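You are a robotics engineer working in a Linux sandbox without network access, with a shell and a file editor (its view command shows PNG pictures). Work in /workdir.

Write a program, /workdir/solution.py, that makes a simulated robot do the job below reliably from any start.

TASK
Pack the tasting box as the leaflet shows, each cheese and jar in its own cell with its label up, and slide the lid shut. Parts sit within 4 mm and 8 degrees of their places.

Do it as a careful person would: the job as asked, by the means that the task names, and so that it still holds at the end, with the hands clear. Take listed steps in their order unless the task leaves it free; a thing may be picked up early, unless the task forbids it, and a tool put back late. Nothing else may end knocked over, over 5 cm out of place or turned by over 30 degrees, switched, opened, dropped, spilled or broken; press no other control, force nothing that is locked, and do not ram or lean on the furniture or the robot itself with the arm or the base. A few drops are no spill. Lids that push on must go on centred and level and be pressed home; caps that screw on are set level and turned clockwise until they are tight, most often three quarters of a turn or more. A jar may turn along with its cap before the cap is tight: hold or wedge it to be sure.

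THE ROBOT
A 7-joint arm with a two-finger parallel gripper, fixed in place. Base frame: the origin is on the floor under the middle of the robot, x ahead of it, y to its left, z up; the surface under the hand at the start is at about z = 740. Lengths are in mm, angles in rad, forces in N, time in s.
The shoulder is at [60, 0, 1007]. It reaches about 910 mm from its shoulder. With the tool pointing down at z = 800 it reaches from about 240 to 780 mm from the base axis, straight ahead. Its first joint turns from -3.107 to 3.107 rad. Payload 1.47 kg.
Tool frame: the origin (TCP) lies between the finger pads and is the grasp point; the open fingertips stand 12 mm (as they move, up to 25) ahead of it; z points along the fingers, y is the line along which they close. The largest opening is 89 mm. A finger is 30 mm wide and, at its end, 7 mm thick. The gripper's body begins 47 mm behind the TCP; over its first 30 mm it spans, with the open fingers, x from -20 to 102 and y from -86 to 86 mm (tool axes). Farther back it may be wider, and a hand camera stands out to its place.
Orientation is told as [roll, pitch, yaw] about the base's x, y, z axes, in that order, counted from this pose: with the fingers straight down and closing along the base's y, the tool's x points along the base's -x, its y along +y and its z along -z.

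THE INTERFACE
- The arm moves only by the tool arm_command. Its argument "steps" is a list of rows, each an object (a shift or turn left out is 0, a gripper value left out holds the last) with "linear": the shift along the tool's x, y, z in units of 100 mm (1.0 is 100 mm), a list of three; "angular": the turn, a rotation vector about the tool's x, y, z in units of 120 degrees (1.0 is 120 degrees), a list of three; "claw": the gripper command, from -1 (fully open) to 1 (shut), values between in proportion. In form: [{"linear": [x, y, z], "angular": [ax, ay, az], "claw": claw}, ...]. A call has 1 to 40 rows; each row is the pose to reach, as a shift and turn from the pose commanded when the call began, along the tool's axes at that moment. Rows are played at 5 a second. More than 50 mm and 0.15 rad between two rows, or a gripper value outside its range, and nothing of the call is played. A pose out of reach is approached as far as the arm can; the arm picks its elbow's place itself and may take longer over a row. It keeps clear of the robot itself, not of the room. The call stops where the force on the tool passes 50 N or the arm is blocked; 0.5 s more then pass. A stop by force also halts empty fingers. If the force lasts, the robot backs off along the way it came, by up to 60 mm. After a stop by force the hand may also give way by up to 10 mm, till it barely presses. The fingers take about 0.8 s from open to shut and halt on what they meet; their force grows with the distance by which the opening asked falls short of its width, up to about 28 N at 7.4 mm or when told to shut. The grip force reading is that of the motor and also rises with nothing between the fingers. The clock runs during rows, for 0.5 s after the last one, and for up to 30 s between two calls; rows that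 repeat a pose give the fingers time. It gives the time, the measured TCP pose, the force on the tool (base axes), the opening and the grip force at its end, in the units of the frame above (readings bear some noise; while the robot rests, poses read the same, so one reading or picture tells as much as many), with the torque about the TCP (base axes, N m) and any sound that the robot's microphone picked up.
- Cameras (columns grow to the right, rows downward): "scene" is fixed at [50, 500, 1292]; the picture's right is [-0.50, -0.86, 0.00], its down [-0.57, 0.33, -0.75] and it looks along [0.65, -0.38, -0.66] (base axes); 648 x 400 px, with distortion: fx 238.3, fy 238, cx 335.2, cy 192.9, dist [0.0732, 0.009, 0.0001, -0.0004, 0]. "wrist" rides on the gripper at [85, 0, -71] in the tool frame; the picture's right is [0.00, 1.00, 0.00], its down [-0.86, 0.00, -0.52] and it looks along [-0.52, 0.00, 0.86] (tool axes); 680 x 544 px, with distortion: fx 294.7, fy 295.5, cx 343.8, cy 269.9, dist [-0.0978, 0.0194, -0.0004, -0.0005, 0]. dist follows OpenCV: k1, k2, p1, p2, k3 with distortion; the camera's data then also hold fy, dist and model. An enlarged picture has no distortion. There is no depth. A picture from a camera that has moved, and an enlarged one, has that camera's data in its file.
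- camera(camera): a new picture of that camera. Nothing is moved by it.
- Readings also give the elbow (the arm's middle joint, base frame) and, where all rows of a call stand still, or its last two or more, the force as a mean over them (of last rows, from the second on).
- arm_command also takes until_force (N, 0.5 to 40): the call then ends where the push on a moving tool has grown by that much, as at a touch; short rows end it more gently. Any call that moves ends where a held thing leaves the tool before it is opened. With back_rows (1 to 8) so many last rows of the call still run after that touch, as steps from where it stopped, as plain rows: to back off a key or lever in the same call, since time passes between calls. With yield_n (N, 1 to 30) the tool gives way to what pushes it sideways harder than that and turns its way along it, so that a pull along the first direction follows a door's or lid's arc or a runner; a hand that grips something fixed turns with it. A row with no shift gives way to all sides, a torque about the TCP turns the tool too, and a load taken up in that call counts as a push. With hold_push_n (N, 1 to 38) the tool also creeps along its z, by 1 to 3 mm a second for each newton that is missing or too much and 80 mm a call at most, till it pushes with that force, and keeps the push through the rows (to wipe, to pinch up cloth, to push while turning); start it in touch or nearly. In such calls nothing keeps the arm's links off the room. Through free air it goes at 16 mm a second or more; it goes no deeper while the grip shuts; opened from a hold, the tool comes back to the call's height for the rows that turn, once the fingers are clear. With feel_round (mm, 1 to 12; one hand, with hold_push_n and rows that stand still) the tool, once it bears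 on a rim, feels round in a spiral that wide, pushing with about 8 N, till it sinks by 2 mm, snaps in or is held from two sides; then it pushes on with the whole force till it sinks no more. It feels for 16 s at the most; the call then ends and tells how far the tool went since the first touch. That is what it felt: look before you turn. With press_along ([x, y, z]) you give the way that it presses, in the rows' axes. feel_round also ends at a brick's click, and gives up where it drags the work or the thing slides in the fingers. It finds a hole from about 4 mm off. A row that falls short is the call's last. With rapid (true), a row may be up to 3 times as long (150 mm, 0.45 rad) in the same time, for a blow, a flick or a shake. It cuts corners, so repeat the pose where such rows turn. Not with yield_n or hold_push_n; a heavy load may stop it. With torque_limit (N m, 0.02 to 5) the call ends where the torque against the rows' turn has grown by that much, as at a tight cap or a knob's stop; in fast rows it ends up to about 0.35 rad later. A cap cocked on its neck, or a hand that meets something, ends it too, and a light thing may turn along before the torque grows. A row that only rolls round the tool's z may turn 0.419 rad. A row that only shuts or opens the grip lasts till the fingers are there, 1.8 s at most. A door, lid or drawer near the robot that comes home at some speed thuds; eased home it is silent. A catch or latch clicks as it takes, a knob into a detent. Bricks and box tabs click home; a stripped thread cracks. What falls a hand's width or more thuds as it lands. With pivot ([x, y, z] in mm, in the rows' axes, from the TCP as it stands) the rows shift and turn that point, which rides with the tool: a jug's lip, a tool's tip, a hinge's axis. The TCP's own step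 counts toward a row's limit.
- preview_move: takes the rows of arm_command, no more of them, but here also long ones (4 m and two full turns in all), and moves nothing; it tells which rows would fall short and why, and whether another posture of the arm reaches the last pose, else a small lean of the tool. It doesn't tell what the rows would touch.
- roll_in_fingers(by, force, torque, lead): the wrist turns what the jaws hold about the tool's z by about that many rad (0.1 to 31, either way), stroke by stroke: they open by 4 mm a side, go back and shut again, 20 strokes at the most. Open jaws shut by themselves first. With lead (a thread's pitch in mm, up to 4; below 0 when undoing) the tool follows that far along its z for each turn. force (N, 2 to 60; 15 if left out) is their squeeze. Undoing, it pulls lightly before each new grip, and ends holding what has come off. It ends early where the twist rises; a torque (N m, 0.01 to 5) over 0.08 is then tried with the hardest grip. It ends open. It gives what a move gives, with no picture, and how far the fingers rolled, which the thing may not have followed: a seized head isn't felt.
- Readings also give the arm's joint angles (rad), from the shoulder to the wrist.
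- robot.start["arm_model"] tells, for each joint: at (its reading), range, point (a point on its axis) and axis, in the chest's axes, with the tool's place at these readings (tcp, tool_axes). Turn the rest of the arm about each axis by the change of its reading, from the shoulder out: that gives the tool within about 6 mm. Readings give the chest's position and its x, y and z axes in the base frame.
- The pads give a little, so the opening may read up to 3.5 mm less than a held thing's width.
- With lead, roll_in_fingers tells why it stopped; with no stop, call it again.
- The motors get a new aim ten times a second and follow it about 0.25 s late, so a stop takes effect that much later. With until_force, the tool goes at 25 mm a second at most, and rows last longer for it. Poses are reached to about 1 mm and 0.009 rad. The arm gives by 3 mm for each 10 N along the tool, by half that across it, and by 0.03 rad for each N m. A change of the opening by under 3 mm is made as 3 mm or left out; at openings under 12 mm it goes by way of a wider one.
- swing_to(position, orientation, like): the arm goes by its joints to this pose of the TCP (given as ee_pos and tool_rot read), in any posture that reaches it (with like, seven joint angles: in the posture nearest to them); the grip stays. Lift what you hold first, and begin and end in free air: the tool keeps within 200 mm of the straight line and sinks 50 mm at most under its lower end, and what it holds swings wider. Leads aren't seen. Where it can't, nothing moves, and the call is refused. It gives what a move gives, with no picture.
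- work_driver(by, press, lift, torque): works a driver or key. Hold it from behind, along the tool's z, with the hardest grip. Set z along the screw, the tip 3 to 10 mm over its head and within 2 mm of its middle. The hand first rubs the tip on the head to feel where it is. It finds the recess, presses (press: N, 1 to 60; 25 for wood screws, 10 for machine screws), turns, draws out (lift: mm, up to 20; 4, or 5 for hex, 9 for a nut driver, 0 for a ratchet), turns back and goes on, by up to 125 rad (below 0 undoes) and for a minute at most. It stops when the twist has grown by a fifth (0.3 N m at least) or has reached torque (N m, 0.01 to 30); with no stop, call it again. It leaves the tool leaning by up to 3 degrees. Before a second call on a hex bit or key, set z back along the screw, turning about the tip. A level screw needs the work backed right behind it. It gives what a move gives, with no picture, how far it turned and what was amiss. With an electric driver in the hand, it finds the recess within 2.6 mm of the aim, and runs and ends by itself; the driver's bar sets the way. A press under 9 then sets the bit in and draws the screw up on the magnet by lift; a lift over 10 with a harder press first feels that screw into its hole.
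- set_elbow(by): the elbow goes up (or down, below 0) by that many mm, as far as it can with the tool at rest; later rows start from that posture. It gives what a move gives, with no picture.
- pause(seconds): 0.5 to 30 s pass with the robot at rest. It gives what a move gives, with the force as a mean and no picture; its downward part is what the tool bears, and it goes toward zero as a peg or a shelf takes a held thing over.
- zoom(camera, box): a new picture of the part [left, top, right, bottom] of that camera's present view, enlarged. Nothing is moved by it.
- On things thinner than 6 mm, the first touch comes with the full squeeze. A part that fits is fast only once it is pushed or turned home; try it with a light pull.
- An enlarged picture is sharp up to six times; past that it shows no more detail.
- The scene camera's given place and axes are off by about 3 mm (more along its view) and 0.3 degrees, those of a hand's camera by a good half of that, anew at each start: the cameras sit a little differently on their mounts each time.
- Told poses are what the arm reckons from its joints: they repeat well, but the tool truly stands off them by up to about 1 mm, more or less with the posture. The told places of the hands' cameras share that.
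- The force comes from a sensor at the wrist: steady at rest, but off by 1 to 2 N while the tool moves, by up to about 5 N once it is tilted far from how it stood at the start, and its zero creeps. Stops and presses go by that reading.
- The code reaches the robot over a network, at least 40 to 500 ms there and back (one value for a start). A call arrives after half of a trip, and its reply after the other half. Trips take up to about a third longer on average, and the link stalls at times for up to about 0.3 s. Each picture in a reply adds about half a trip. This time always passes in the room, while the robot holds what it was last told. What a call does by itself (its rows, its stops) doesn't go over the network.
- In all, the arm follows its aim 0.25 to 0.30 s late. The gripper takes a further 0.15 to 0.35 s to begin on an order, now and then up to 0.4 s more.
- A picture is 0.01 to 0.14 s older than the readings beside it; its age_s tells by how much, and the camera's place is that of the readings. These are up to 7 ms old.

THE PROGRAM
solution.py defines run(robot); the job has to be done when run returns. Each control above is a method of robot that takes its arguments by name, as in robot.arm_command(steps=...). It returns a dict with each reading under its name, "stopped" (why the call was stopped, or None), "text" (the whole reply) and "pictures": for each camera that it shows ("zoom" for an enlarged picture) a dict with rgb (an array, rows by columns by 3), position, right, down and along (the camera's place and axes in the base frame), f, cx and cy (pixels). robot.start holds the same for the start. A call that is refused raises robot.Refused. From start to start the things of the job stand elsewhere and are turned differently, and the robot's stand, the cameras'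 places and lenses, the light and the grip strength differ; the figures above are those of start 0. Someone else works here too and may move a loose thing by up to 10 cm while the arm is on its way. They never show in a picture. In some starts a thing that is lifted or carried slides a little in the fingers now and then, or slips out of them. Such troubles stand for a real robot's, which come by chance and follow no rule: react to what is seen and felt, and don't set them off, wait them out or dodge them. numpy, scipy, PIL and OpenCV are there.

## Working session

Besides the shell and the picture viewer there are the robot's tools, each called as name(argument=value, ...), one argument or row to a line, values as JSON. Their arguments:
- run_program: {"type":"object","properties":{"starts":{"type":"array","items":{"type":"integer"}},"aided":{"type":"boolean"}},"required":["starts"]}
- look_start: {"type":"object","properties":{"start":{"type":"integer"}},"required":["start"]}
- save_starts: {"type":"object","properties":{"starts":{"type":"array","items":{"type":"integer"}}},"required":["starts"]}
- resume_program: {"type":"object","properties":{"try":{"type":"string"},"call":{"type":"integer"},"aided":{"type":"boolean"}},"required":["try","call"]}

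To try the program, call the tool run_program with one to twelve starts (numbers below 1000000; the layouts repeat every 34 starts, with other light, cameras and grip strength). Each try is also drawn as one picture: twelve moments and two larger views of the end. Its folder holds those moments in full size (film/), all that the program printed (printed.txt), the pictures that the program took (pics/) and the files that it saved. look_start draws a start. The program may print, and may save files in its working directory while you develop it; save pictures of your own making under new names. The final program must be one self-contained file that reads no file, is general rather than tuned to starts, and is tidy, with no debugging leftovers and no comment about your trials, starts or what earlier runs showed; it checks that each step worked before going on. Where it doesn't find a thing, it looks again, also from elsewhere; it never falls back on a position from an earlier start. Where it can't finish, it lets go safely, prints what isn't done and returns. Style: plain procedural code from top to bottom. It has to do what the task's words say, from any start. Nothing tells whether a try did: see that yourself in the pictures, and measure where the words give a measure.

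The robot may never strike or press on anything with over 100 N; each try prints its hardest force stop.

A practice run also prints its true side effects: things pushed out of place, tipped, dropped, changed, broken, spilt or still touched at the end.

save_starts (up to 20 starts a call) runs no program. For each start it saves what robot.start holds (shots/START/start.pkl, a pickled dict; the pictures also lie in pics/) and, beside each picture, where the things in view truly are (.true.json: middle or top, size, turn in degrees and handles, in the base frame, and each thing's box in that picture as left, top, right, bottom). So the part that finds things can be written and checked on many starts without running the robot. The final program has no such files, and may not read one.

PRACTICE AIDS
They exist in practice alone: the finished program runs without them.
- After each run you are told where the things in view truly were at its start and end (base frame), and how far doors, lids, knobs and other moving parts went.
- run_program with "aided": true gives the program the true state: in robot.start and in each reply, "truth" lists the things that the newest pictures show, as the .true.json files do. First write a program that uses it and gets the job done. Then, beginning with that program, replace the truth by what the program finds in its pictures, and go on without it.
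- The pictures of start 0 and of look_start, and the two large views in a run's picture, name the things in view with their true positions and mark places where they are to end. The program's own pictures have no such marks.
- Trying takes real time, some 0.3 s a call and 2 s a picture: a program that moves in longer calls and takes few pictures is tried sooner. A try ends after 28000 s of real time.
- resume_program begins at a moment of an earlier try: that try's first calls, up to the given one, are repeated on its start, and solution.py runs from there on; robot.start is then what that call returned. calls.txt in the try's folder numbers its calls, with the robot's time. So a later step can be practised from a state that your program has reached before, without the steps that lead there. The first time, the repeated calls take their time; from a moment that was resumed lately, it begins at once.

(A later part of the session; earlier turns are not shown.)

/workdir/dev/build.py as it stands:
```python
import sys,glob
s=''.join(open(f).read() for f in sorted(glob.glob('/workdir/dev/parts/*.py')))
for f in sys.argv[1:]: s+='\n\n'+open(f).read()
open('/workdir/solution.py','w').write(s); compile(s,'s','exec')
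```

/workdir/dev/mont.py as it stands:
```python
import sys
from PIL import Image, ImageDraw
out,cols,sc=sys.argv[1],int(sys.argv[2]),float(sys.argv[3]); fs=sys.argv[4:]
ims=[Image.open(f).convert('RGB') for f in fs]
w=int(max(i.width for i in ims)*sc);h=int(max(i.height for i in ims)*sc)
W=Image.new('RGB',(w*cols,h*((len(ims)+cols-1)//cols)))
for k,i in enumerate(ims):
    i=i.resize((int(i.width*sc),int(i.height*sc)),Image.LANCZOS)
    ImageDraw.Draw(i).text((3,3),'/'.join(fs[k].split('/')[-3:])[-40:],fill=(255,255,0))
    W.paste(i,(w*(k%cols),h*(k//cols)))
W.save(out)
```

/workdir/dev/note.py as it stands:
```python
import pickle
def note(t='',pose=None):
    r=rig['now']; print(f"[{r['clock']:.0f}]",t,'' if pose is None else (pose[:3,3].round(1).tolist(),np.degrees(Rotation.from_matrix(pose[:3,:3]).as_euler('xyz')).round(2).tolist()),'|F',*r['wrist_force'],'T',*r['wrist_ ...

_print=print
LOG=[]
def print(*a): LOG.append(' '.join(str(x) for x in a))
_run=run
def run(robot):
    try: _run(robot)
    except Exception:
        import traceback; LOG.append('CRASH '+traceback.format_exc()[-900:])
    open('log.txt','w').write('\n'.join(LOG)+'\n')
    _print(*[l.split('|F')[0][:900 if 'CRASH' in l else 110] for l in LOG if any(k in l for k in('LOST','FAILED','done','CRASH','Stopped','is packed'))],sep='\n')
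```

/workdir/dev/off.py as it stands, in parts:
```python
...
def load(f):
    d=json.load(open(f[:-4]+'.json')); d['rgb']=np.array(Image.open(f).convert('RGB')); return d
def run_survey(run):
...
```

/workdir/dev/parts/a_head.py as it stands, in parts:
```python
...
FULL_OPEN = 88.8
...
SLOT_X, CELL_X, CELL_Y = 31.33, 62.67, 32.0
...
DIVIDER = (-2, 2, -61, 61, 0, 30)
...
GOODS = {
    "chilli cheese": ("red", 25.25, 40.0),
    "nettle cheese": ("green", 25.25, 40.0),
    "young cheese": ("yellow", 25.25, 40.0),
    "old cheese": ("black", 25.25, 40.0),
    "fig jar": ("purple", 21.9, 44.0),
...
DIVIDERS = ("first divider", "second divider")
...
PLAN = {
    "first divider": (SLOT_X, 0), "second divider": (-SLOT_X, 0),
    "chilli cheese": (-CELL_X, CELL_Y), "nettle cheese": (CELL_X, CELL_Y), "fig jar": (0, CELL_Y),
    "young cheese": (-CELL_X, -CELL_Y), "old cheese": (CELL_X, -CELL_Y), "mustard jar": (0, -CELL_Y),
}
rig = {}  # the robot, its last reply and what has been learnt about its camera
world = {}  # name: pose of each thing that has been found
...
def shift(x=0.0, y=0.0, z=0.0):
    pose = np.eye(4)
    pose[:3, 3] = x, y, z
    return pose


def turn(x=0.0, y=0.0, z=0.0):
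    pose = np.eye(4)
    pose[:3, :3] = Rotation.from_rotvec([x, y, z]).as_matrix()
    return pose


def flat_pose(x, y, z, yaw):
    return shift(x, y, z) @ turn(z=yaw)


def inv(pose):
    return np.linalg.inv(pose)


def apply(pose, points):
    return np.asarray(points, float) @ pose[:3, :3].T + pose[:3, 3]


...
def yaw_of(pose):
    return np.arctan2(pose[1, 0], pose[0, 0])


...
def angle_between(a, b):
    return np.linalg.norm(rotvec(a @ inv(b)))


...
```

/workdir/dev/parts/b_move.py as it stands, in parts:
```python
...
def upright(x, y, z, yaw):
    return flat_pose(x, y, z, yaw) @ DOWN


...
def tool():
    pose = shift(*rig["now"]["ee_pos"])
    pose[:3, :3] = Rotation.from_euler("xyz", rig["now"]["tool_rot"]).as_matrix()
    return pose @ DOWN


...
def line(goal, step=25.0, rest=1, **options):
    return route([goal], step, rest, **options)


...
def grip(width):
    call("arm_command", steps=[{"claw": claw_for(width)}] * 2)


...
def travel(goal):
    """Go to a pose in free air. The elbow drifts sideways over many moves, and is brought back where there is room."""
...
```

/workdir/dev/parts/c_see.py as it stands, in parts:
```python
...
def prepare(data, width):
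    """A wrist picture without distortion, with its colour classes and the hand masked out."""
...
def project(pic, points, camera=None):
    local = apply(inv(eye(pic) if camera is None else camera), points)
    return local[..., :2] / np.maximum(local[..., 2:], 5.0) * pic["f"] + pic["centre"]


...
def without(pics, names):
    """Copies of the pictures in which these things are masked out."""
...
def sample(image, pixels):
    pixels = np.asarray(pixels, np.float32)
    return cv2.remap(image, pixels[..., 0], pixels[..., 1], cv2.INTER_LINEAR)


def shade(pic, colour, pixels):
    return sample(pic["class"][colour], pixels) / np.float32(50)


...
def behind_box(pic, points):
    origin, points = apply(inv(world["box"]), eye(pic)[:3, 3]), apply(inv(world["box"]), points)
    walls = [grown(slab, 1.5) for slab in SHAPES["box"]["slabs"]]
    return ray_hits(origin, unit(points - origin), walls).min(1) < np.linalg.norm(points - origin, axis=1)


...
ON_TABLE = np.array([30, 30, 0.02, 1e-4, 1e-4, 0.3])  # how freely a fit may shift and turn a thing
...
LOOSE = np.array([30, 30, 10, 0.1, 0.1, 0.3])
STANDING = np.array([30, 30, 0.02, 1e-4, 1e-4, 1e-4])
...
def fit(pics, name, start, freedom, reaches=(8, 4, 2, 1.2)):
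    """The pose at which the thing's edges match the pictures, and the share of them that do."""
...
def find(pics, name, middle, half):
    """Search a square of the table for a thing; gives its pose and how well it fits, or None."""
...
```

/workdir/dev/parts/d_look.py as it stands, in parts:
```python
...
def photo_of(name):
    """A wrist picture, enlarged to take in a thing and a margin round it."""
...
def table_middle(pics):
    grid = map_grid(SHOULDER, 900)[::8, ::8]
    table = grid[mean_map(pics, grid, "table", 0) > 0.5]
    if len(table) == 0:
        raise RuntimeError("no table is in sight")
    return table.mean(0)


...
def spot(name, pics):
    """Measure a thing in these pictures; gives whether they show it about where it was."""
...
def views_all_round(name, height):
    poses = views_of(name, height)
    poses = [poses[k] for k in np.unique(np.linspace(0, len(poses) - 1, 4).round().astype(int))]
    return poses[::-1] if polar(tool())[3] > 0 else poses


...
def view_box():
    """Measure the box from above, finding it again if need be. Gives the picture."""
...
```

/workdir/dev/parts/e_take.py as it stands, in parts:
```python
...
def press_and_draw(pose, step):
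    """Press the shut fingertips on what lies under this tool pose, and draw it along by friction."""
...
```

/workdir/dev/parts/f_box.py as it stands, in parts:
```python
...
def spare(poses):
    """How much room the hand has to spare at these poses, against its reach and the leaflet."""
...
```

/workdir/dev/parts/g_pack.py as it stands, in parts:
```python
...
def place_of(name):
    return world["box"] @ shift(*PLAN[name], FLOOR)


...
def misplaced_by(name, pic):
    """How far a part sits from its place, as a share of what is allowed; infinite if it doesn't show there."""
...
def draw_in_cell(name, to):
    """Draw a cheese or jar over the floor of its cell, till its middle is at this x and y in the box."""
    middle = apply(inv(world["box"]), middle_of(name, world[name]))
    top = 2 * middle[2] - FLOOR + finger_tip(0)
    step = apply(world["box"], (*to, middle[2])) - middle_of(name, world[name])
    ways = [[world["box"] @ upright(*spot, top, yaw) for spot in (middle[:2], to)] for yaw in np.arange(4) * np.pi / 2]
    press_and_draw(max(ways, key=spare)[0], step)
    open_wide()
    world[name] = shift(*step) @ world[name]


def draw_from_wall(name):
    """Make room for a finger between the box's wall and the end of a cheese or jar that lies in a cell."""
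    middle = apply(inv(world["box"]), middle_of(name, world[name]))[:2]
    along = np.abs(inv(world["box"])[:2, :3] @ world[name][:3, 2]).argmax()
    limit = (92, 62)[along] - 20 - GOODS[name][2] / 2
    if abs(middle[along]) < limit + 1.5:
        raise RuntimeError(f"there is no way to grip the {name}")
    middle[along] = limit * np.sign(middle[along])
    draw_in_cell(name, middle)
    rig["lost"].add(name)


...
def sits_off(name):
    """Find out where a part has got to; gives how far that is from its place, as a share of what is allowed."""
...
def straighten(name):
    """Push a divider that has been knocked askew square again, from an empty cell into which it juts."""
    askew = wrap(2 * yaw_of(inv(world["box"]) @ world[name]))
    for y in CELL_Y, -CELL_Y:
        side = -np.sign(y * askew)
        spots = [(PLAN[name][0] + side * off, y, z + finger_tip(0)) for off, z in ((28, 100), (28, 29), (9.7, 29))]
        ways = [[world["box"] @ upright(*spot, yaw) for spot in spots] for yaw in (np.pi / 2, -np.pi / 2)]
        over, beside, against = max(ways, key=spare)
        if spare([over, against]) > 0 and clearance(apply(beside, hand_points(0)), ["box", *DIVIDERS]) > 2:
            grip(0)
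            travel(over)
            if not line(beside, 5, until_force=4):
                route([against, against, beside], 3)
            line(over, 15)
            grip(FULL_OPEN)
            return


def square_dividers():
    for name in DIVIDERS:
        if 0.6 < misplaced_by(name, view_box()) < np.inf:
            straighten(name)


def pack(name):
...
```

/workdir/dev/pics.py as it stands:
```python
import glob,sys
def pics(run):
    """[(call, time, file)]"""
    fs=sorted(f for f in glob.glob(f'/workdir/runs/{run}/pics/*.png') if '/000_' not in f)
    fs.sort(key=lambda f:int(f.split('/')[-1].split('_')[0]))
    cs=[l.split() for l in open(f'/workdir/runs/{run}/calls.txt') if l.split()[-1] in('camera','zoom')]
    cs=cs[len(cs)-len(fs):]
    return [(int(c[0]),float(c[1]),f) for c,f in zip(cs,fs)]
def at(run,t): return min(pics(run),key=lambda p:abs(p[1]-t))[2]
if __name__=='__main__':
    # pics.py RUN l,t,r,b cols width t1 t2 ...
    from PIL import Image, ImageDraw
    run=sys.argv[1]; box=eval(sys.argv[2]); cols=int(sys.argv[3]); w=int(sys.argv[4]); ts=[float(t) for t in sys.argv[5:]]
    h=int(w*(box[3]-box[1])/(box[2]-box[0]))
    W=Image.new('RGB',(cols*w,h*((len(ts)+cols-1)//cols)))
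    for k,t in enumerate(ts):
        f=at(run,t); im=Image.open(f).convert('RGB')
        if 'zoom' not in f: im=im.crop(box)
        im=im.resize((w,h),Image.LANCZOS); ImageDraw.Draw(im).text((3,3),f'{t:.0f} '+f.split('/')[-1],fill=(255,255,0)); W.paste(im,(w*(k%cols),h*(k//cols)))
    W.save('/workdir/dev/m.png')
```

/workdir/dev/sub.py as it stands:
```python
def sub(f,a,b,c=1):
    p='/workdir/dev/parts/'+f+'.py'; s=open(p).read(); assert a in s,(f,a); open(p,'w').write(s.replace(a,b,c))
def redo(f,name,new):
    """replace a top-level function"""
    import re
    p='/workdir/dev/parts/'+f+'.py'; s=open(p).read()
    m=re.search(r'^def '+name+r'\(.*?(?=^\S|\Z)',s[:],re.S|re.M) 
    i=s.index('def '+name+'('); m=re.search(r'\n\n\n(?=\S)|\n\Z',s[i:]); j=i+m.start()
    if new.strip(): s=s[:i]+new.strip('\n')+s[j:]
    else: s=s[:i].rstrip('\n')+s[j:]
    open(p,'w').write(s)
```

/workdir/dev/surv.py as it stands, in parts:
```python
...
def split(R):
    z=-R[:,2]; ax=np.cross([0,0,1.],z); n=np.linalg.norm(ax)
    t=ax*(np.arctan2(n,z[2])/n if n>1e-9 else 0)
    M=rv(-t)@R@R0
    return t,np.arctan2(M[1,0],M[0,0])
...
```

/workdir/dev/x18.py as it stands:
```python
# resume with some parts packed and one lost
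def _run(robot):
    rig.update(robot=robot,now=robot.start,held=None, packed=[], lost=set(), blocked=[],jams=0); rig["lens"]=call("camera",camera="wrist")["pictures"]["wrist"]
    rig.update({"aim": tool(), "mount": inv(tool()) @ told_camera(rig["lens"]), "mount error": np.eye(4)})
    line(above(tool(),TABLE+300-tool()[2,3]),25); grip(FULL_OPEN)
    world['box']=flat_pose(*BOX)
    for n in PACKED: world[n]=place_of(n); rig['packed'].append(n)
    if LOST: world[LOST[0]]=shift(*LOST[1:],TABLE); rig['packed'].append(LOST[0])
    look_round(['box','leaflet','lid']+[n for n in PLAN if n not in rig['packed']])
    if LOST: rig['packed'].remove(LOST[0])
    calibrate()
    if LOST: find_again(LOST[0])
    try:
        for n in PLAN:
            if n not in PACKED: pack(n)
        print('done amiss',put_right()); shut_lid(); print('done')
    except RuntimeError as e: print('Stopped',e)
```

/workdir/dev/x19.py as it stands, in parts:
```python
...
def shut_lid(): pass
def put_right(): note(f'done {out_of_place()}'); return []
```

```bash
cd /workdir; for s in 86 90 91 82; do echo == $s; grep -E "TRUTH|drawn|pressing|FAILED" runs/055_start$s/log.txt | cut -d'|' -f1 | cut -c1-120 | head -12; done; echo; sed -n '/INJECTED nettle/,/FAILED/p' runs/055_start90/log.txt | cut -d'|' -f1 | cut -c1-110 | grep -v "any way" | head -30; echo; tail -22 runs/055_start82/log.txt | cut -d'|' -f1 | cut -c1-100; grep "sits second\|sits first" runs/055_start82/log.txt | cut -d'|' -f1
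```

```text
== 86
[206] TRUTH [([-54.0, 28.0, 25.0], 0)] est [-53.5, 27.4, 25.1] axis [-0.0, -0.0, 1.0]  
[223] pressing ([0.7, -0.0, 1.1], [0.01, -0.12, 0.18]) 
[226] drawn ([-2.7, 8.2, 1.7], [0.13, 0.17, 0.18]) 
[308] TRUTH [([51.0, 36.0, 25.0], 0)] est [51.4, 34.8, 25.1] axis [-0.0, -0.0, 1.0]  
[324] pressing ([-0.7, 0.4, 0.6], [0.12, 0.01, -0.09]) 
[327] drawn ([10.5, 4.4, 0.8], [-0.1, 0.01, 0.03]) 
[446] TRUTH [([-66.0, -36.0, 25.0], 0)] est [-65.5, -36.2, 25.1] axis [-0.0, -0.0, 1.0]  
[465] pressing ([-0.2, -0.2, 0.4], [-0.13, -0.13, 0.09]) 
[468] drawn ([-2.0, 3.2, 0.6], [0.27, -0.01, 0.09]) 
[538] TRUTH [([53.0, -36.0, 25.0], 0)] est [52.3, -36.3, 25.1] axis [-0.0, -0.0, 1.0]  
[554] pressing ([0.6, -0.1, 0.6], [0.02, 0.02, -0.19]) 
[558] drawn ([9.9, -2.1, 0.9], [-0.27, 0.02, 0.04]) 
== 90
[246] TRUTH [([172.0, 14.0, 20.0], 180)] est [173.5, 14.4, 20.0] axis [0.0, 0.0, -1.0]  
[347] TRUTH [([134.0, -132.0, 25.0], 90)] est [134.7, -132.2, 23.0] axis [-0.87, -0.5, 0.0]  
[428] TRUTH [([121.0, -157.0, 20.0], 0)] est [121.6, -156.3, 20.1] axis [0.0, -0.0, 1.0]  
[538] TRUTH [([55.0, 41.0, 29.0], 95)] est [55.2, 41.6, 30.7] axis [0.05, 1.0, -0.07]  
[599] pressing ([0.0, 0.4, 1.3], [-0.11, 0.07, 0.03]) 
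[602] drawn ([1.0, -19.6, 0.3], [-0.11, 0.19, 0.14]) 
[626] TRUTH [([62.0, 41.0, 29.0], 95)] est [62.9, 41.4, 30.9] axis [0.03, 1.0, -0.08]  
[665] pressing ([0.3, 0.2, 1.8], [0.29, 0.08, 0.02]) 
[668] drawn ([1.5, -19.8, 0.8], [0.29, 0.3, -0.1]) 
[690] TRUTH [([63.0, 41.0, 29.0], 95)] est [63.9, 41.7, 31.0] axis [0.04, 1.0, -0.07]  
[729] pressing ([0.1, -0.0, 1.8], [0.01, 0.19, 0.08]) 
[733] drawn ([1.4, -19.6, 0.9], [0.01, 0.42, -0.03]) 
== 91
[240] TRUTH [([-61.0, 31.0, 25.0], 0)] est [-62.1, 30.3, 25.0] axis [-0.0, -0.0, 1.0]  
[318] TRUTH [([62.0, 36.0, 25.0], 0)] est [61.3, 36.1, 25.0] axis [-0.0, -0.0, 1.0]  
[336] pressing ([-0.7, -0.3, -0.1], [0.0, 0.11, -0.27]) 
[340] drawn ([-1.0, -1.7, 0.1], [-0.4, -0.0, -0.21]) 
[562] TRUTH [([-65.0, -32.0, 25.0], 0)] est [-66.0, -32.4, 25.0] axis [-0.0, -0.0, 1.0]  
[582] pressing ([0.4, -0.5, -0.0], [0.0, -0.11, 0.02]) 
[586] drawn ([2.5, -2.2, 0.1], [0.11, -0.17, -0.04]) 
[680] TRUTH [([53.0, -35.0, 25.0], 0)] est [52.7, -35.3, 25.0] axis [-0.0, -0.0, 1.0]  
[701] pressing ([0.6, -0.4, -0.1], [-0.11, -0.17, -0.05]) 
[705] drawn ([9.0, -3.7, -0.1], [0.12, -0.22, -0.05]) 
== 82
[213] TRUTH [([-62.0, 31.0, 25.0], 0)] est [-61.4, 30.4, 25.2] axis [-0.0, -0.0, 1.0]  
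[335] TRUTH [([52.0, 30.0, 25.0], 0)] est [52.8, 29.5, 25.2] axis [-0.0, -0.0, 1.0]  
[353] pressing ([-0.1, -0.1, 0.1], [-0.06, -0.17, 0.16]) 
[357] drawn ([3.6, 8.3, 0.4], [0.11, 0.29, -0.01]) 
[487] TRUTH [([-67.0, -32.0, 25.0], 0)] est [-66.4, -32.6, 25.2] axis [-0.0, -0.0, 1.0]  
[509] pressing ([-0.5, 0.0, 0.2], [0.11, 0.01, 0.16]) 
[513] drawn ([1.9, 2.1, 0.4], [0.4, 0.12, 0.04]) 
[598] TRUTH [([54.0, -36.0, 25.0], 0)] est [53.7, -36.4, 25.3] axis [-0.0, -0.0, 1.0]  
[616] pressing ([0.2, -0.1, 0.4], [-0.12, 0.12, 0.12]) 
[619] drawn ([5.5, 7.7, 0.7], [-0.0, 0.18, 0.12]) 

[517] INJECTED nettle cheese ([63.7, 13.3, 84.2], [64.2, -20.56, -170.45]) 
[518] LOST nettle cheese ([479.3, 103.9, 884.4], [64.19, -20.57, 5.71]) 
[538] nearby nettle cheese q 0.89 ([488.1, 95.6, 772.1], [-116.39, -80.82, -160.65]) 
[538] TRUTH [([55.0, 41.0, 29.0], 95)] est [55.2, 41.6, 30.7] axis [0.05, 1.0, -0.07]  
[561] take nettle cheese [432.41, 0.18, 808.77, 1.28, -0.0, 0.0]  
[582] bad grip  
[583] missed nettle cheese  
[599] stop stopped in row 7: the force on the tool changed by as much as was asked; the commanded pose now lie
[599] pressing ([0.0, 0.4, 1.3], [-0.11, 0.07, 0.03]) 
[602] drawn ([1.0, -19.6, 0.3], [-0.11, 0.19, 0.14]) 
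[626] nearby nettle cheese q 0.86 ([480.4, 95.9, 772.4], [-118.95, -80.69, -157.36]) 
[626] TRUTH [([62.0, 41.0, 29.0], 95)] est [62.9, 41.4, 30.9] axis [0.03, 1.0, -0.08]  
[665] stop stopped in row 8: the force on the tool changed by as much as was asked; the commanded pose now lie
[665] pressing ([0.3, 0.2, 1.8], [0.29, 0.08, 0.02]) 
[668] drawn ([1.5, -19.8, 0.8], [0.29, 0.3, -0.1]) 
[690] nearby nettle cheese q 0.91 ([479.3, 95.6, 772.2], [-111.93, -79.62, -164.99]) 
[690] TRUTH [([63.0, 41.0, 29.0], 95)] est [63.9, 41.7, 31.0] axis [0.04, 1.0, -0.07]  
[726] elbow [-0.291, 0.009, 0.471, 2.367, -0.01, 0.77, 0.264] -> [-0.29, 0.007, 0.473, 2.363, -0.01, 0.775, 0.
[729] stop stopped in row 7: the force on the tool changed by as much as was asked; the commanded pose now lie
[729] pressing ([0.1, -0.0, 1.8], [0.01, 0.19, 0.08]) 
[733] drawn ([1.4, -19.6, 0.9], [0.01, 0.42, -0.03]) 
[756] nearby nettle cheese q 0.87 ([484.2, 96.5, 771.8], [-140.51, -84.95, -144.02]) 
[756] TRUTH [([62.0, 40.0, 29.0], 95)] est [62.0, 39.5, 30.5] axis [0.18, 0.98, -0.07]  
[796] stop stopped in row 7: the force on the tool changed by as much as was asked; the commanded pose now lie
[796] pressing ([0.6, 0.9, 1.0], [-0.1, 0.31, -0.06]) 
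[800] drawn ([1.3, -17.6, -0.2], [-0.1, 0.65, -0.06]) 
[822] nearby nettle cheese q 0.88 ([483.9, 96.4, 771.7], [-129.83, -84.62, -154.25]) 
[822] TRUTH [([62.0, 40.0, 29.0], 95)] est [62.1, 39.7, 30.5] axis [0.17, 0.98, -0.06]  
[862] stop stopped in row 7: the force on the tool changed by as much as was asked; the commanded pose now lie
[862] pressing ([-0.4, 0.7, 1.1], [-0.1, 0.43, 0.17]) 

[598] TRUTH [([54.0, -36.0, 25.0], 0)] est [53.7, -36.4, 25.3] axis [-0.0, -0.0, 1.0]  
[604] sits old cheese q 0.29 ([2.9, -4.9, -0.0], [0.0, -0.0, 88.59]) 
[616] stop stopped in row 7: the force on the tool changed by as much as was asked; the commanded po
[616] pressing ([0.2, -0.1, 0.4], [-0.12, 0.12, 0.12]) 
[619] drawn ([5.5, 7.7, 0.7], [-0.0, 0.18, 0.12]) 
[624] sits old cheese q 0.83 ([-1.0, -0.3, 0.0], [0.0, 0.0, 88.54]) 
[626] sits first divider q 0.30 ([1.5, -0.2, 0.0], [-0.0, -0.0, 173.47]) 
[628] sits second divider q 0.59 ([-0.5, -0.0, -0.0], [-0.0, -0.0, -177.55]) 
[628] take mustard jar [415.67, 0.5, 796.97, 0.05, -0.0, 0.0]  
[656] goods down ([-0.1, 0.3, 0.5], [0.06, -0.11, 58.4]) 
[660] sits mustard jar q 0.78 ([-0.7, 0.4, 0.0], [-0.0, 0.0, 58.6]) 
[662] sits first divider q 0.00 ([-0.0, 0.0, 0.0], [0.0, 0.0, -178.83]) 
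[662] sits second divider q 0.55 ([-0.6, -0.0, -0.0], [0.0, 0.0, -177.53]) 
[662] sits chilli cheese q 0.85 ([1.4, -1.6, 0.0], [-0.0, 0.0, 88.5]) 
[662] sits nettle cheese q 0.79 ([3.7, 0.6, 0.0], [-0.0, 0.0, 88.42]) 
[662] sits fig jar q 0.61 ([0.1, 0.1, 0.0], [-0.0, 0.0, 73.44]) 
[662] sits young cheese q 0.83 ([-1.0, 0.7, 0.0], [0.0, 0.0, 88.54]) 
[662] sits old cheese q 0.90 ([-0.7, 0.5, 0.0], [-0.0, 0.0, 88.54]) 
[662] sits mustard jar q 0.80 ([0.6, 0.6, 0.0], [-0.0, 0.0, 58.6]) 
[667] sits nettle cheese q 0.69 ([3.9, 0.4, 0.0], [-0.0, 0.0, 88.42]) 
[667] done ['nettle cheese']  
The box is packed and shut.
[112] sits first divider q 0.98 ([-0.1, -0.0, 0.0], [0.0, 0.0, 179.53]) 
[153] sits second divider q 0.96 ([0.6, -0.2, 0.0], [-0.0, -0.0, 179.84]) 
[363] sits first divider q 0.85 ([-0.6, 3.3, 0.0], [0.0, 0.0, -167.29]) 
[382] sits second divider q 0.93 ([-0.2, -1.9, -0.0], [-0.0, -0.0, 168.8]) 
[519] sits first divider q 0.85 ([0.5, 0.0, 0.0], [-0.0, -0.0, -178.83]) 
[522] sits second divider q 0.80 ([-0.2, 0.8, 0.0], [0.0, 0.0, -174.4]) 
[626] sits first divider q 0.30 ([1.5, -0.2, 0.0], [-0.0, -0.0, 173.47]) 
[628] sits second divider q 0.59 ([-0.5, -0.0, -0.0], [-0.0, -0.0, -177.55]) 
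[662] sits first divider q 0.00 ([-0.0, 0.0, 0.0], [0.0, 0.0, -178.83]) 
[662] sits second divider q 0.55 ([-0.6, -0.0, -0.0], [0.0, 0.0, -177.53]) 
```

```bash
cd /workdir && python3 dev/pics.py 055_start82 0,0,680,544 2 700 625.9 661.9; grep -E "^[0-9]+ (62[3-8]|66[0-8])\." runs/055_start82/calls.txt | tr '\n' ';'; ls runs/055_start82/pics/*.png | tail -14 | tr '\n' ' '; grep -E "^[0-9]+ (53[6-9]|54[0-9]|62[4-7])\." runs/055_start90/calls.txt
```

```text
292 623.7 s arm_command;293 623.9 s camera;294 626.2 s arm_command;295 626.5 s zoom;296 628.4 s arm_command;297 628.6 s zoom;316 662.2 s arm_command;317 662.4 s zoom;318 667.2 s arm_command;319 667.4 s zoom;runs/055_start82/pics/317_wrist.png runs/055_start82/pics/319_wrist.png runs/055_start82/pics/321_wrist.png runs/055_start82/pics/322_wrist.png runs/055_start82/pics/324_zoom.png runs/055_start82/pics/334_wrist.png runs/055_start82/pics/336_zoom.png runs/055_start82/pics/338_zoom.png runs/055_start82/pics/340_zoom.png runs/055_start82/pics/345_wrist.png runs/055_start82/pics/351_wrist.png runs/055_start82/pics/357_wrist.png runs/055_start82/pics/359_zoom.png runs/055_start82/pics/361_zoom.png 244 538.5 s arm_command
245 538.7 s camera
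246 542.1 s camera
247 544.0 s arm_command
248 544.2 s zoom
284 624.3 s arm_command
285 625.8 s swing_to
286 626.0 s camera
```

View /workdir/dev/m.png

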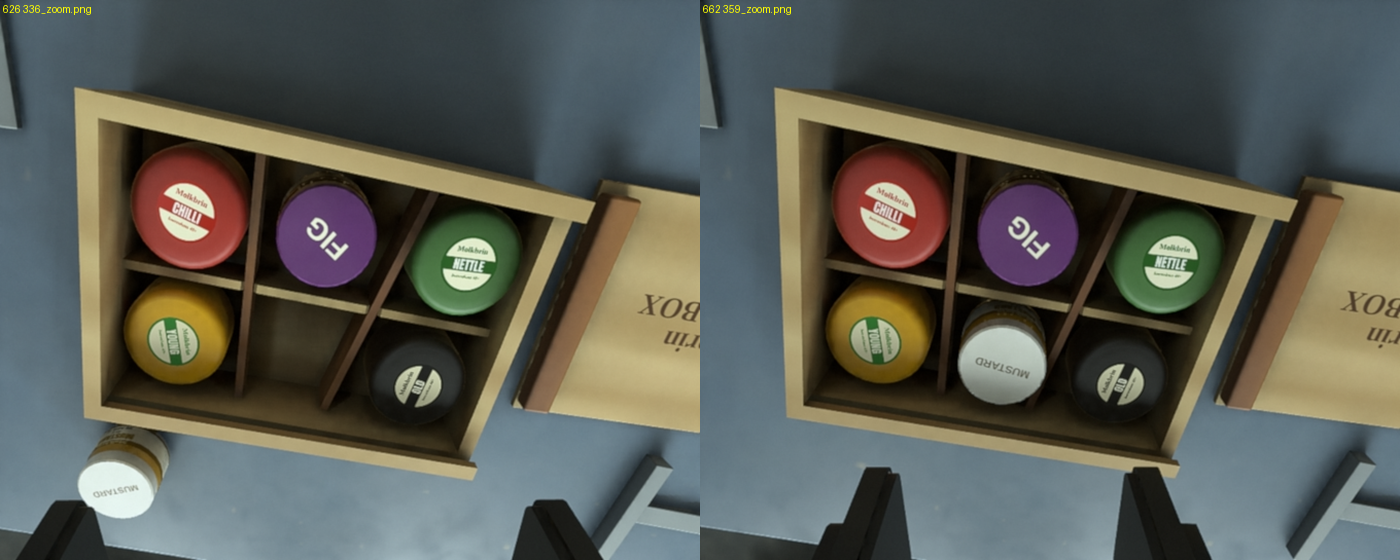

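```bash
cd /workdir && cat > dev/t12.py <<'EOF'
exec(open('dev/off.py').read())
def note(*a): pass
def test(run,files,box,packed):
  run_survey(run)
  for f in files:
    pic=prepare(load(f'runs/{run}/pics/{f}'),88.8)
    world['box']=flat_pose(*box)
    world['box'],q=fit([pic],'box',world['box'],ON_TABLE); world['box'],q=fit([pic],'box',world['box'],LOOSE)
    for n in PLAN:
        world[n]=place_of(n)
        if n in packed: world[n]=fit([pic],n,world[n],STANDING)[0]
    print(f,round(q,2))
    for name in DIVIDERS:
        pics=without([pic],packed)
        for reaches,fr in (((8,4,2,1.2),ON_TABLE),((2,1.2),np.array([1,1,.02,1e-4,1e-4,.1]))):
            r=[fit(pics,name,place_of(name)@turn(z=y),fr,reaches) for y in np.arange(-3,4)*0.06]
            print('  ',name[:3],[(round(np.degrees(yaw_of(inv(world['box'])@p))),round(float(q),2)) for p,q in r])
G=list(GOODS)
test('055_start82',['336_zoom.png'],(560,111,740,np.radians(-89)),G[:5])
test('055_start82',['359_zoom.png','361_zoom.png'],(560,111,740,np.radians(-89)),G)
import glob
for run,b in (('055_start86',(474,124,740,np.radians(95))),('055_start91',(499,42,740,np.radians(-74)))):
    test(run,[sorted(glob.glob(f'runs/{run}/pics/*zoom.png'))[-1].split('/')[-1]],b,G)
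EOF
python3 dev/t12.py | sed 's/np.float64//g'
```

```text
336_zoom.png 0.97
   fir [(-7, 0.35), (-7, 0.3), (-7, 0.3), (-7, 0.35), (3, 0.0), (7, 0.0), (10, 0.0)]
   fir [(-12, 0.5), (-7, 0.0), (-3, 0.0), (0, 0.0), (3, 0.0), (7, 0.0), (10, 0.0)]
   sec [(2, 0.68), (3, 0.62), (3, 0.62), (3, 0.62), (3, 0.62), (3, 0.62), (3, 0.62)]
   sec [(-10, 0.0), (-7, 0.0), (-3, 0.0), (3, 0.62), (3, 0.62), (7, 0.0), (10, 0.0)]
359_zoom.png 0.97
   fir [(-5, 0.3), (-5, 0.25), (-5, 0.3), (-5, 0.3), (3, 0.0), (7, 0.0), (10, 0.0)]
   fir [(-10, 0.0), (-7, 0.0), (-3, 0.0), (0, 0.0), (3, 0.0), (7, 0.0), (10, 0.0)]
   sec [(3, 0.52), (2, 0.57), (2, 0.57), (2, 0.57), (2, 0.57), (2, 0.5), (2, 0.56)]
   sec [(-10, 0.0), (-7, 0.0), (-3, 0.0), (3, 0.57), (2, 0.57), (7, 0.0), (10, 0.0)]
361_zoom.png 0.84
   fir [(-11, 0.75), (-11, 0.76), (-11, 0.79), (-11, 0.79), (3, 0.0), (7, 0.0), (10, 0.0)]
   fir [(-11, 0.76), (-11, 0.76), (-3, 0.0), (0, 0.0), (3, 0.0), (7, 0.0), (10, 0.0)]
   sec [(-10, 0.0), (-7, 0.0), (-3, 0.0), (0, 0.0), (3, 0.0), (7, 0.0), (10, 0.0)]
   sec [(-10, 0.0), (-7, 0.0), (-3, 0.0), (0, 0.0), (3, 0.0), (7, 0.0), (10, 0.0)]
365_zoom.png 0.99
   fir [(-2, 0.77), (-2, 0.71), (-2, 0.71), (-2, 0.71), (-2, 0.71), (-2, 0.7), (-2, 0.77)]
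   fir [(-2, 0.44), (-2, 0.62), (-2, 0.75), (-2, 0.71), (-2, 0.71), (7, 0.0), (10, 0.0)]
   sec [(-10, 0.0), (-7, 0.0), (4, 0.5), (4, 0.5), (4, 0.5), (4, 0.5), (4, 0.4)]
   sec [(-10, 0.0), (-7, 0.0), (-3, 0.0), (0, 0.0), (4, 0.5), (7, 0.0), (10, 0.0)]
396_zoom.png 0.99
   fir [(-2, 0.85), (-2, 0.85), (-2, 0.85), (-2, 0.85), (-2, 0.85), (-2, 0.83), (-2, 0.85)]
   fir [(-10, 0.0), (-7, 0.0), (-2, 0.85), (-2, 0.85), (3, 0.0), (7, 0.0), (12, 0.21)]
   sec [(-6, 0.3), (1, 0.6), (1, 0.6), (1, 0.65), (1, 0.6), (1, 0.65), (1, 0.6)]
   sec [(-10, 0.0), (-7, 0.0), (-3, 0.0), (1, 0.65), (3, 0.0), (7, 0.0), (10, 0.0)]
```

```bash
cd /workdir && cat > dev/t12.py <<'EOF'
exec(open('dev/off.py').read())
def note(*a): pass
import glob
def ridge(name,pic):
    pic=without([pic],set(rig['packed'])&set(GOODS))[0]
    line_=np.array([[(x,y,DIVIDER[5]) for y in np.r_[-58:-5:2,6:59:2]] for x in (-4,0,4)],float)
    def score(off,yaw):
        points=apply(place_of(name)@shift(off)@turn(z=yaw),line_); pixels=project(pic,points)
        left,top,right=np.log(sample(pic['rgb'],pixels)+12)
        shows=(sample(pic['seen'],pixels[1:2])[0]>0)&~behind_box(pic,points[1])
        c=np.minimum(np.linalg.norm(top-left,axis=1),np.linalg.norm(top-right,axis=1)).clip(0,0.6)*shade(pic,'brown',pixels[1:2])[0]
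        return np.sum(c*shows)/len(c)
    r=[(score(o,y),y,o) for y in np.arange(-0.24,0.241,0.01) for o in (-2,-1,0,1,2)]
    b=max(r); other=max(x for x in r if abs(x[1]-b[1])>0.08)
    return round(np.degrees(b[1]),1),b[2],round(float(b[0]),2),round(float(other[0]),2)
def test(run,files,box,packed,truth):
  run_survey(run); rig['packed']=packed
  for f in files:
    pic=prepare(load(f'runs/{run}/pics/{f}'),88.8)
    world['box']=flat_pose(*box[:2],740,np.radians(box[2]))
    world['box'],q=fit([pic],'box',world['box'],ON_TABLE); world['box'],q=fit([pic],'box',world['box'],LOOSE)
    if q<0.6: continue
    for n in PLAN:
        world[n]=place_of(n)
        if n in packed: world[n]=fit([pic],n,world[n],STANDING)[0]
    print(run,f,round(q,2),truth,[ridge(n,pic) for n in DIVIDERS])
G=list(GOODS)
last=lambda run,k=1,pat='zoom':[f.split('/')[-1] for f in sorted(glob.glob(f'runs/{run}/pics/*{pat}.png'))[-k:]]
test('055_start82',['336_zoom.png'],(560,111,-89),G[:3]+G[3:5],(-10,3))
test('055_start82',['359_zoom.png','361_zoom.png'],(560,111,-89),G,(-10,3))
test('055_start86',last('055_start86'),(474,124,95),G,(-1,4))
test('055_start91',last('055_start91'),(499,42,-74),G,(-2,1))
test('055_start90',last('055_start90',2),(545,111,176),G,(4,0))
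test('053_start83',last('053_start83',1),(568,-41,5),G[:3]+G[4:5],(0,8))
test('050_start71',last('050_start71',9,'wrist')[:4],(589,149,-97),G[:3]+G[4:5],(0,-1))
import re
for run in sorted(glob.glob('runs/053_*')):
    run=run[5:]
    if not glob.glob(f'runs/{run}/packed.png'): continue
    L=open(f'runs/{run}/log.txt').read(); t=re.search(r'done packing \[([^,]*), ([^,]*)',L).groups()
    m=re.findall(r'\[(\d+)\] sits mustard',L)[-1]
    calls=[l.split() for l in open(f'runs/{run}/calls.txt') if l[0].isdigit()]
    z=[c for c in calls if c[3]=='zoom']; k=min(range(len(z)),key=lambda k:abs(float(z[k][1])-float(m)))
    f=sorted(glob.glob(f'runs/{run}/pics/*zoom.png'))[k].split('/')[-1]
    s=run_survey(run); P,q=find(s,'box',table_middle(s),750)
    test(run,[f],(*P[:2,3],np.degrees(yaw_of(P))),G,t)
EOF
python3 dev/t12.py | sed 's/np.float64//g'
```

```text
055_start82 336_zoom.png 0.97 (-10, 3) [((-9.7), -2, 0.46, 0.4), ((1.7), 1, 0.59, 0.39)]
055_start82 359_zoom.png 0.97 (-10, 3) [((-5.2), -1, 0.36, 0.3), ((1.7), 1, 0.59, 0.38)]
055_start82 361_zoom.png 0.84 (-10, 3) [((-8.0), 1, 0.41, 0.3), ((2.3), 1, 0.19, 0.15)]
055_start86 365_zoom.png 0.99 (-1, 4) [((-1.7), 0, 0.59, 0.41), ((4.0), 1, 0.44, 0.37)]
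055_start91 396_zoom.png 0.99 (-2, 1) [((-1.7), 0, 0.59, 0.39), ((0.6), 1, 0.52, 0.4)]
055_start90 969_zoom.png 0.98 (4, 0) [((1.1), -1, 0.54, 0.37), ((0.0), 0, 0.59, 0.39)]
055_start90 971_zoom.png 0.91 (4, 0) [((2.9), -1, 0.22, 0.15), ((-0.6), 0, 0.6, 0.4)]
053_start83 282_zoom.png 0.93 (0, 8) [((0.0), 0, 0.26, 0.18), ((5.2), -1, 0.45, 0.31)]
050_start71 207_wrist.png 0.98 (0, -1) [((0.6), 1, 0.46, 0.31), ((0.0), 2, 0.28, 0.2)]
050_start71 209_wrist.png 0.94 (0, -1) [((1.1), 0, 0.58, 0.35), ((0.0), 1, 0.6, 0.46)]
050_start71 211_wrist.png 0.82 (0, -1) [((1.1), 0, 0.3, 0.23), ((-0.6), 1, 0.26, 0.18)]
053_start78 239_zoom.png 0.9 ('-0.1', '0.3') [((-3.4), -2, 0.29, 0.26), ((0.0), -2, 0.51, 0.41)]
053_start82 266_zoom.png 0.95 ('0.2', '0.4') [((0.0), -1, 0.5, 0.35), ((1.1), 0, 0.59, 0.48)]
053_start84 328_zoom.png 0.97 ('-0.0', '0.1') [((2.3), -2, 0.45, 0.44), ((1.1), 0, 0.59, 0.48)]
053_start85 336_zoom.png 0.98 ('-0.1', '0.1') [((0.0), -1, 0.59, 0.33), ((0.0), 1, 0.55, 0.3)]
053_start86 232_zoom.png 0.99 ('0.6', '-0.3') [((-0.6), -1, 0.57, 0.39), ((-0.6), 1, 0.59, 0.43)]
053_start88 306_zoom.png 0.98 ('-0.2', '-0.0') [((0.0), -1, 0.58, 0.33), ((-0.6), 1, 0.58, 0.33)]
053_start89 350_zoom.png 0.98 ('-0.3', '-0.2') [((-0.6), -2, 0.54, 0.35), ((0.0), 1, 0.58, 0.32)]
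053_start90 248_zoom.png 0.98 ('-0.0', '-0.3') [((0.0), -1, 0.59, 0.46), ((-0.6), 0, 0.59, 0.43)]
053_start91 272_zoom.png 0.99 ('-0.2', '-0.2') [((0.6), -1, 0.59, 0.39), ((0.0), 2, 0.54, 0.35)]
053_start92 271_zoom.png 0.98 ('-0.3', '-0.1') [((0.0), -1, 0.59, 0.37), ((0.0), 1, 0.59, 0.4)]
```

```bash
cd /workdir && cat > dev/e.py <<'EOF'
exec(open('/workdir/dev/sub.py').read())
sub('g_pack','''    ways = [[world["box"] @ upright(*spot, top, yaw) for spot in (middle[:2], to)] for yaw in np.arange(4) * np.pi / 2]
    press_and_draw(max(ways, key=spare)[0], step)
''','''    along = np.abs(to - middle[:2]).argmax()  # the pads lie lengthwise, against tipping
    ways = [[world["box"] @ upright(*spot, top, yaw) for spot in (middle[:2], to)] for yaw in (np.array([0, 2, 1, 3]) + along) * np.pi / 2]
    press_and_draw(max(ways, key=lambda way: min(spare(way), 3))[0], step)
''')
redo('g_pack','square_dividers','''def errors_of(names):
    """How far packed parts sit from their places; what is in doubt is looked at from other sides too.

    A divider that doesn't show between the goods round it can't have left its slot.
    """
    pic = view_box()
    errors = {name: misplaced_by(name, pic) for name in names}
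    for pose in sorted(views_all_round("box", 215), key=lambda pose: abs(angle_between(pose, tool()) - np.pi / 2))[:2]:
        doubtful = [name for name in names if errors[name] > 0.7]
        if doubtful:
            travel(pose)
            pic = photo_of("box")
            spot("box", [pic])
            errors.update({name: min(errors[name], misplaced_by(name, pic)) for name in doubtful})
    return {name: error for name, error in errors.items() if name in GOODS or error < np.inf}


def square_dividers():
    for name, error in errors_of(DIVIDERS).items():
        if error > 0.6:
            straighten(name)
''')
redo('g_pack','out_of_place','')
redo('g_pack','put_right','''def put_right():
    """Set right whatever has been pushed out of place; gives the parts that still don't sit right."""
    for _ in range(3):
        amiss = [name for name, error in errors_of(PLAN).items() if error > 0.75]
        if not amiss:
            return []
        for name in amiss:
            if name in DIVIDERS:
                straighten(name)
                continue
            rig["packed"].remove(name)
            if sits_off(name) > 0.7:
                pack(name)
            else:
                rig["packed"].append(name)
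    return [name for name, error in errors_of(PLAN).items() if error > 1]
''')
sub('g_pack','''    """Push a divider that has been knocked askew square again, from an empty cell into which it juts."""''','''    """Push a divider that has been knocked askew square again, from a cell into which it juts.

    The fingers do it if such a cell is empty, else the part that stands in it.
    """''')
sub('g_pack','''            line(over, 15)
            grip(FULL_OPEN)
            return
''','''            line(over, 15)
            grip(FULL_OPEN)
            return
    for part in [part for part in rig["packed"] if part in GOODS]:
        off, y = PLAN[part][0] - PLAN[name][0], PLAN[part][1]
        if abs(off) < CELL_X and off * y * askew < 0:
            for x in PLAN[name][0] + np.sign(off) * (GOODS[part][1] + 1.5), PLAN[part][0]:
                if misplaced_by(part, view_box()) < np.inf:
                    draw_in_cell(part, (x, y))
            return
''')
EOF
python3 dev/e.py; sed -i 's/out_of_place()/errors_of(PLAN)/' dev/x19.py
cat > dev/x18a.py <<'EOF'
BOX=(545,111,740,np.radians(176)); PACKED=list(PLAN)[:3]; LOST=('nettle cheese',485,76)
_pack=pack; _dw=draw_from_wall; N=[0]
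def draw_from_wall(n):
    N[0]+=1
    if N[0]>3: raise RuntimeError('enough')
    _dw(n)
def pack(n):
    _pack(n); raise RuntimeError('ok')
EOF
python3 dev/build.py dev/note.py dev/x18.py dev/x18a.py
```

```text
(no output)
```

resume_program(
  try="runs/055_start90",
  call=286,
)

```text
start 90: the program ran to its end; ended at 924 s after 130 calls; force stops 0; side effects: none; picture: runs/056_start90/film.png
truly, at the start (base frame, mm): open tasting box middle [544.0, 112.0, 773.0], turned 177.0 degrees; cross divider middle [609.0, 354.0, 761.0], turned -96.0 degrees; cross divider middle [603.0, 294.0, 761.0], turned -96.0 degrees; baby chilli cheese middle [256.0, 152.0, 760.0], turned 62.0 degrees; mini fig jam jar middle [576.0, 439.0, 762.0], turned -141.0 degrees; baby nettle cheese middle [372.0, 449.0, 760.0], turned -44.0 degrees; baby young cheese middle [336.0, 546.0, 760.0], turned 124.0 degrees; mini mustard jar middle [386.0, 365.0, 762.0], turned 62.0 degrees; baby old cheese middle [348.0, 201.0, 760.0], turned 169.0 degrees; sliding box lid middle [434.0, -127.0, 763.0], turned -179.0 degrees; divider block middle [606.0, 324.0, 748.0], turned -96.0 degrees
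truly, at the end (base frame, mm): open tasting box middle [545.0, 113.0, 773.0], turned 176.0 degrees; cross divider middle [514.0, 115.0, 760.0], turned 8.0 degrees; cross divider middle [576.0, 111.0, 760.0], turned -4.0 degrees; baby chilli cheese middle [605.0, 77.0, 765.0], turned -117.0 degrees; mini fig jam jar middle [576.0, 439.0, 762.0], turned -141.0 degrees; baby nettle cheese middle [478.0, 82.0, 769.0], turned 3.0 degrees; baby young cheese middle [336.0, 546.0, 760.0], turned 124.0 degrees; mini mustard jar middle [386.0, 365.0, 762.0], turned 62.0 degrees; baby old cheese middle [348.0, 201.0, 760.0], turned 169.0 degrees; sliding box lid middle [434.0, -127.0, 763.0], turned -179.0 degrees
Stopped enough
```

```bash
cd /workdir; cut -d'|' -f1,2 runs/056_start90/log.txt | grep -v "any way\|spot box" | cut -c1-140 | tail -24; python3 dev/mont.py dev/m.png 3 0.7 $(ls runs/056_start90/pics/*.png | tail -9 | head -3)
```

```text
[683] calibrated [-1.4, 0.9, -1.1] rms 0.40 n 4  |F 0.3 -0.7 0.3 T 0.1 0.05 0.02 w 88.3 0.0  
[699] nearby nettle cheese q 0.87 ([480.1, 95.8, 772.3], [146.02, -84.86, -61.39]) |F 0.4 -0.6 0.5 T 0.09 0.06 0.03 w 88.3 0.0  
[738] elbow [0.674, 0.01, -0.492, 2.361, 0.01, 0.777, -1.321] -> [0.672, 0.012, -0.494, 2.36, 0.012, 0.777, -1.323]  |F 0.8 -0.7 0.3 T 0.11 
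[745] stop stopped in row 7: the force on the tool changed by as much as was asked; the commanded pose now lies on the row's line, as far al
[745] pressing ([-0.9, 1.2, 1.2], [0.29, 0.12, -0.22]) |F 0.7 -0.5 1.8 T 0.06 0.12 0.03 w 0.0 21.5 stopped in row 7: the force on the tool c
[749] drawn ([18.8, 1.0, 1.1], [0.17, 0.0, -0.22]) |F 0.4 -1.6 5.2 T 0.04 0.1 0.04 w 0.0 22.3  
[771] nearby nettle cheese q 0.85 ([481.3, 103.9, 772.3], [-167.83, -84.48, -109.09]) |F 0.3 -0.3 0.3 T 0.05 0.05 0.03 w 88.8 0.0  
[807] elbow [0.651, 0.019, -0.454, 2.358, 0.005, 0.761, -1.295] -> [0.649, 0.017, -0.454, 2.36, 0.016, 0.763, -1.312]  |F 0.5 -0.4 0.2 T 0.0
[814] stop stopped in row 7: the force on the tool changed by as much as was asked; the commanded pose now lies on the row's line, as far al
[814] pressing ([0.8, 1.4, 0.4], [-0.12, 0.18, 0.07]) |F 0.8 -0.3 1.6 T 0.05 0.14 0.03 w 0.0 22.0 stopped in row 7: the force on the tool ch
[817] drawn ([10.6, 1.6, 0.2], [-0.23, 0.0, 0.13]) |F -0.1 -2.7 7.1 T -0.06 0.13 0.03 w 0.0 22.5  
[839] nearby nettle cheese q 0.88 ([481.2, 102.3, 771.9], [-146.4, -83.64, -132.02]) |F 0.8 0.0 0.3 T 0.01 0.13 0.03 w 88.8 0.0  
[876] stop stopped in row 7: the force on the tool changed by as much as was asked; the commanded pose now lies on the row's line, as far al
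[876] pressing ([0.2, 0.9, -0.4], [0.11, 0.12, -0.21]) |F 0.8 0.1 1.8 T 0.05 0.12 0.04 w 0.0 22.3 stopped in row 7: the force on the tool ch
[880] drawn ([11.3, 1.7, -0.5], [-0.12, -0.11, -0.15]) |F 0.4 -2.3 7.1 T -0.11 0.12 0.03 w 0.0 22.3  
[902] nearby nettle cheese q 0.89 ([480.8, 102.0, 771.9], [175.63, -84.95, -95.16]) |F 0.7 0.0 0.3 T 0.0 0.12 0.03 w 88.8 0.2  
Stopped enough
```

View /workdir/dev/m.png

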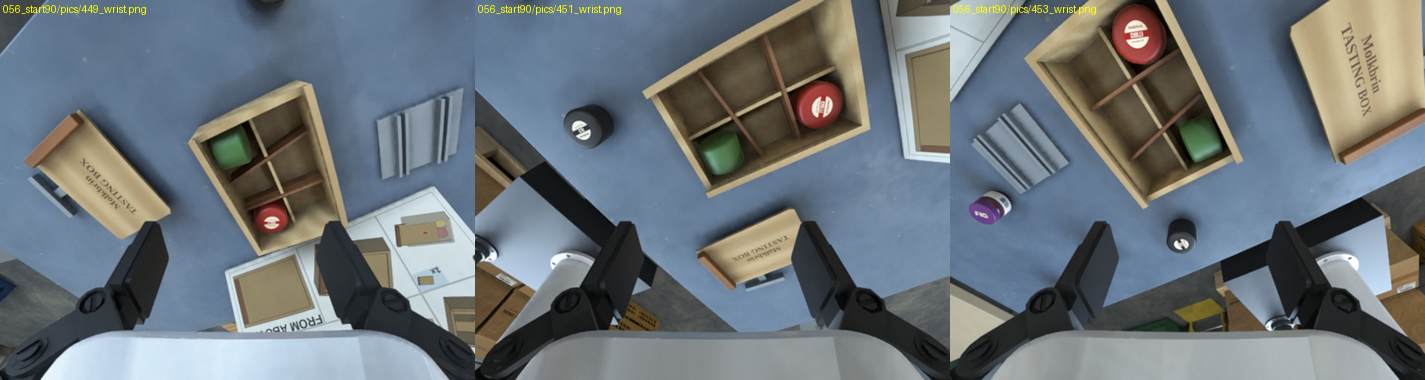

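```bash
cd /workdir && cat > dev/e.py <<'EOF'
exec(open('/workdir/dev/sub.py').read())
sub('g_pack','''    middle[along] = limit * np.sign(middle[along])
''','''    middle[along] = (limit - 13) * np.sign(middle[along])  # it rocks before it slides
''')
EOF
python3 dev/e.py; python3 dev/build.py dev/note.py dev/x18.py dev/x18a.py
```

```text
(no output)
```

resume_program(
  try="runs/055_start90",
  call=286,
)

```text
start 90: the program ran to its end; ended at 1004 s after 173 calls; force stops 0; side effects: none; picture: runs/057_start90/film.png
truly, at the start (base frame, mm): open tasting box middle [544.0, 112.0, 773.0], turned 177.0 degrees; cross divider middle [609.0, 354.0, 761.0], turned -96.0 degrees; cross divider middle [603.0, 294.0, 761.0], turned -96.0 degrees; baby chilli cheese middle [256.0, 152.0, 760.0], turned 62.0 degrees; mini fig jam jar middle [576.0, 439.0, 762.0], turned -141.0 degrees; baby nettle cheese middle [372.0, 449.0, 760.0], turned -44.0 degrees; baby young cheese middle [336.0, 546.0, 760.0], turned 124.0 degrees; mini mustard jar middle [386.0, 365.0, 762.0], turned 62.0 degrees; baby old cheese middle [348.0, 201.0, 760.0], turned 169.0 degrees; sliding box lid middle [434.0, -127.0, 763.0], turned -179.0 degrees; divider block middle [606.0, 324.0, 748.0], turned -96.0 degrees
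truly, at the end (base frame, mm): open tasting box middle [544.0, 126.0, 773.0], turned 172.0 degrees; cross divider middle [513.0, 130.0, 760.0], turned 4.0 degrees; cross divider middle [575.0, 122.0, 760.0], turned -8.0 degrees; baby chilli cheese middle [602.0, 86.0, 765.0], turned -121.0 degrees; mini fig jam jar middle [576.0, 439.0, 762.0], turned -141.0 degrees; baby nettle cheese middle [482.0, 105.0, 769.0], turned 6.0 degrees; baby young cheese middle [336.0, 546.0, 760.0], turned 124.0 degrees; mini mustard jar middle [386.0, 365.0, 762.0], turned 62.0 degrees; baby old cheese middle [348.0, 201.0, 760.0], turned 169.0 degrees; sliding box lid middle [434.0, -127.0, 763.0], turned -179.0 degrees; divider block middle [606.0, 324.0, 748.0], turned -96.0 degrees; leaflet middle [808.0, 133.0, 873.0], turned -89.0 degrees; lid rest middle [406.0, -180.0, 747.0], turned -93.0 degrees
Stopped enough
```

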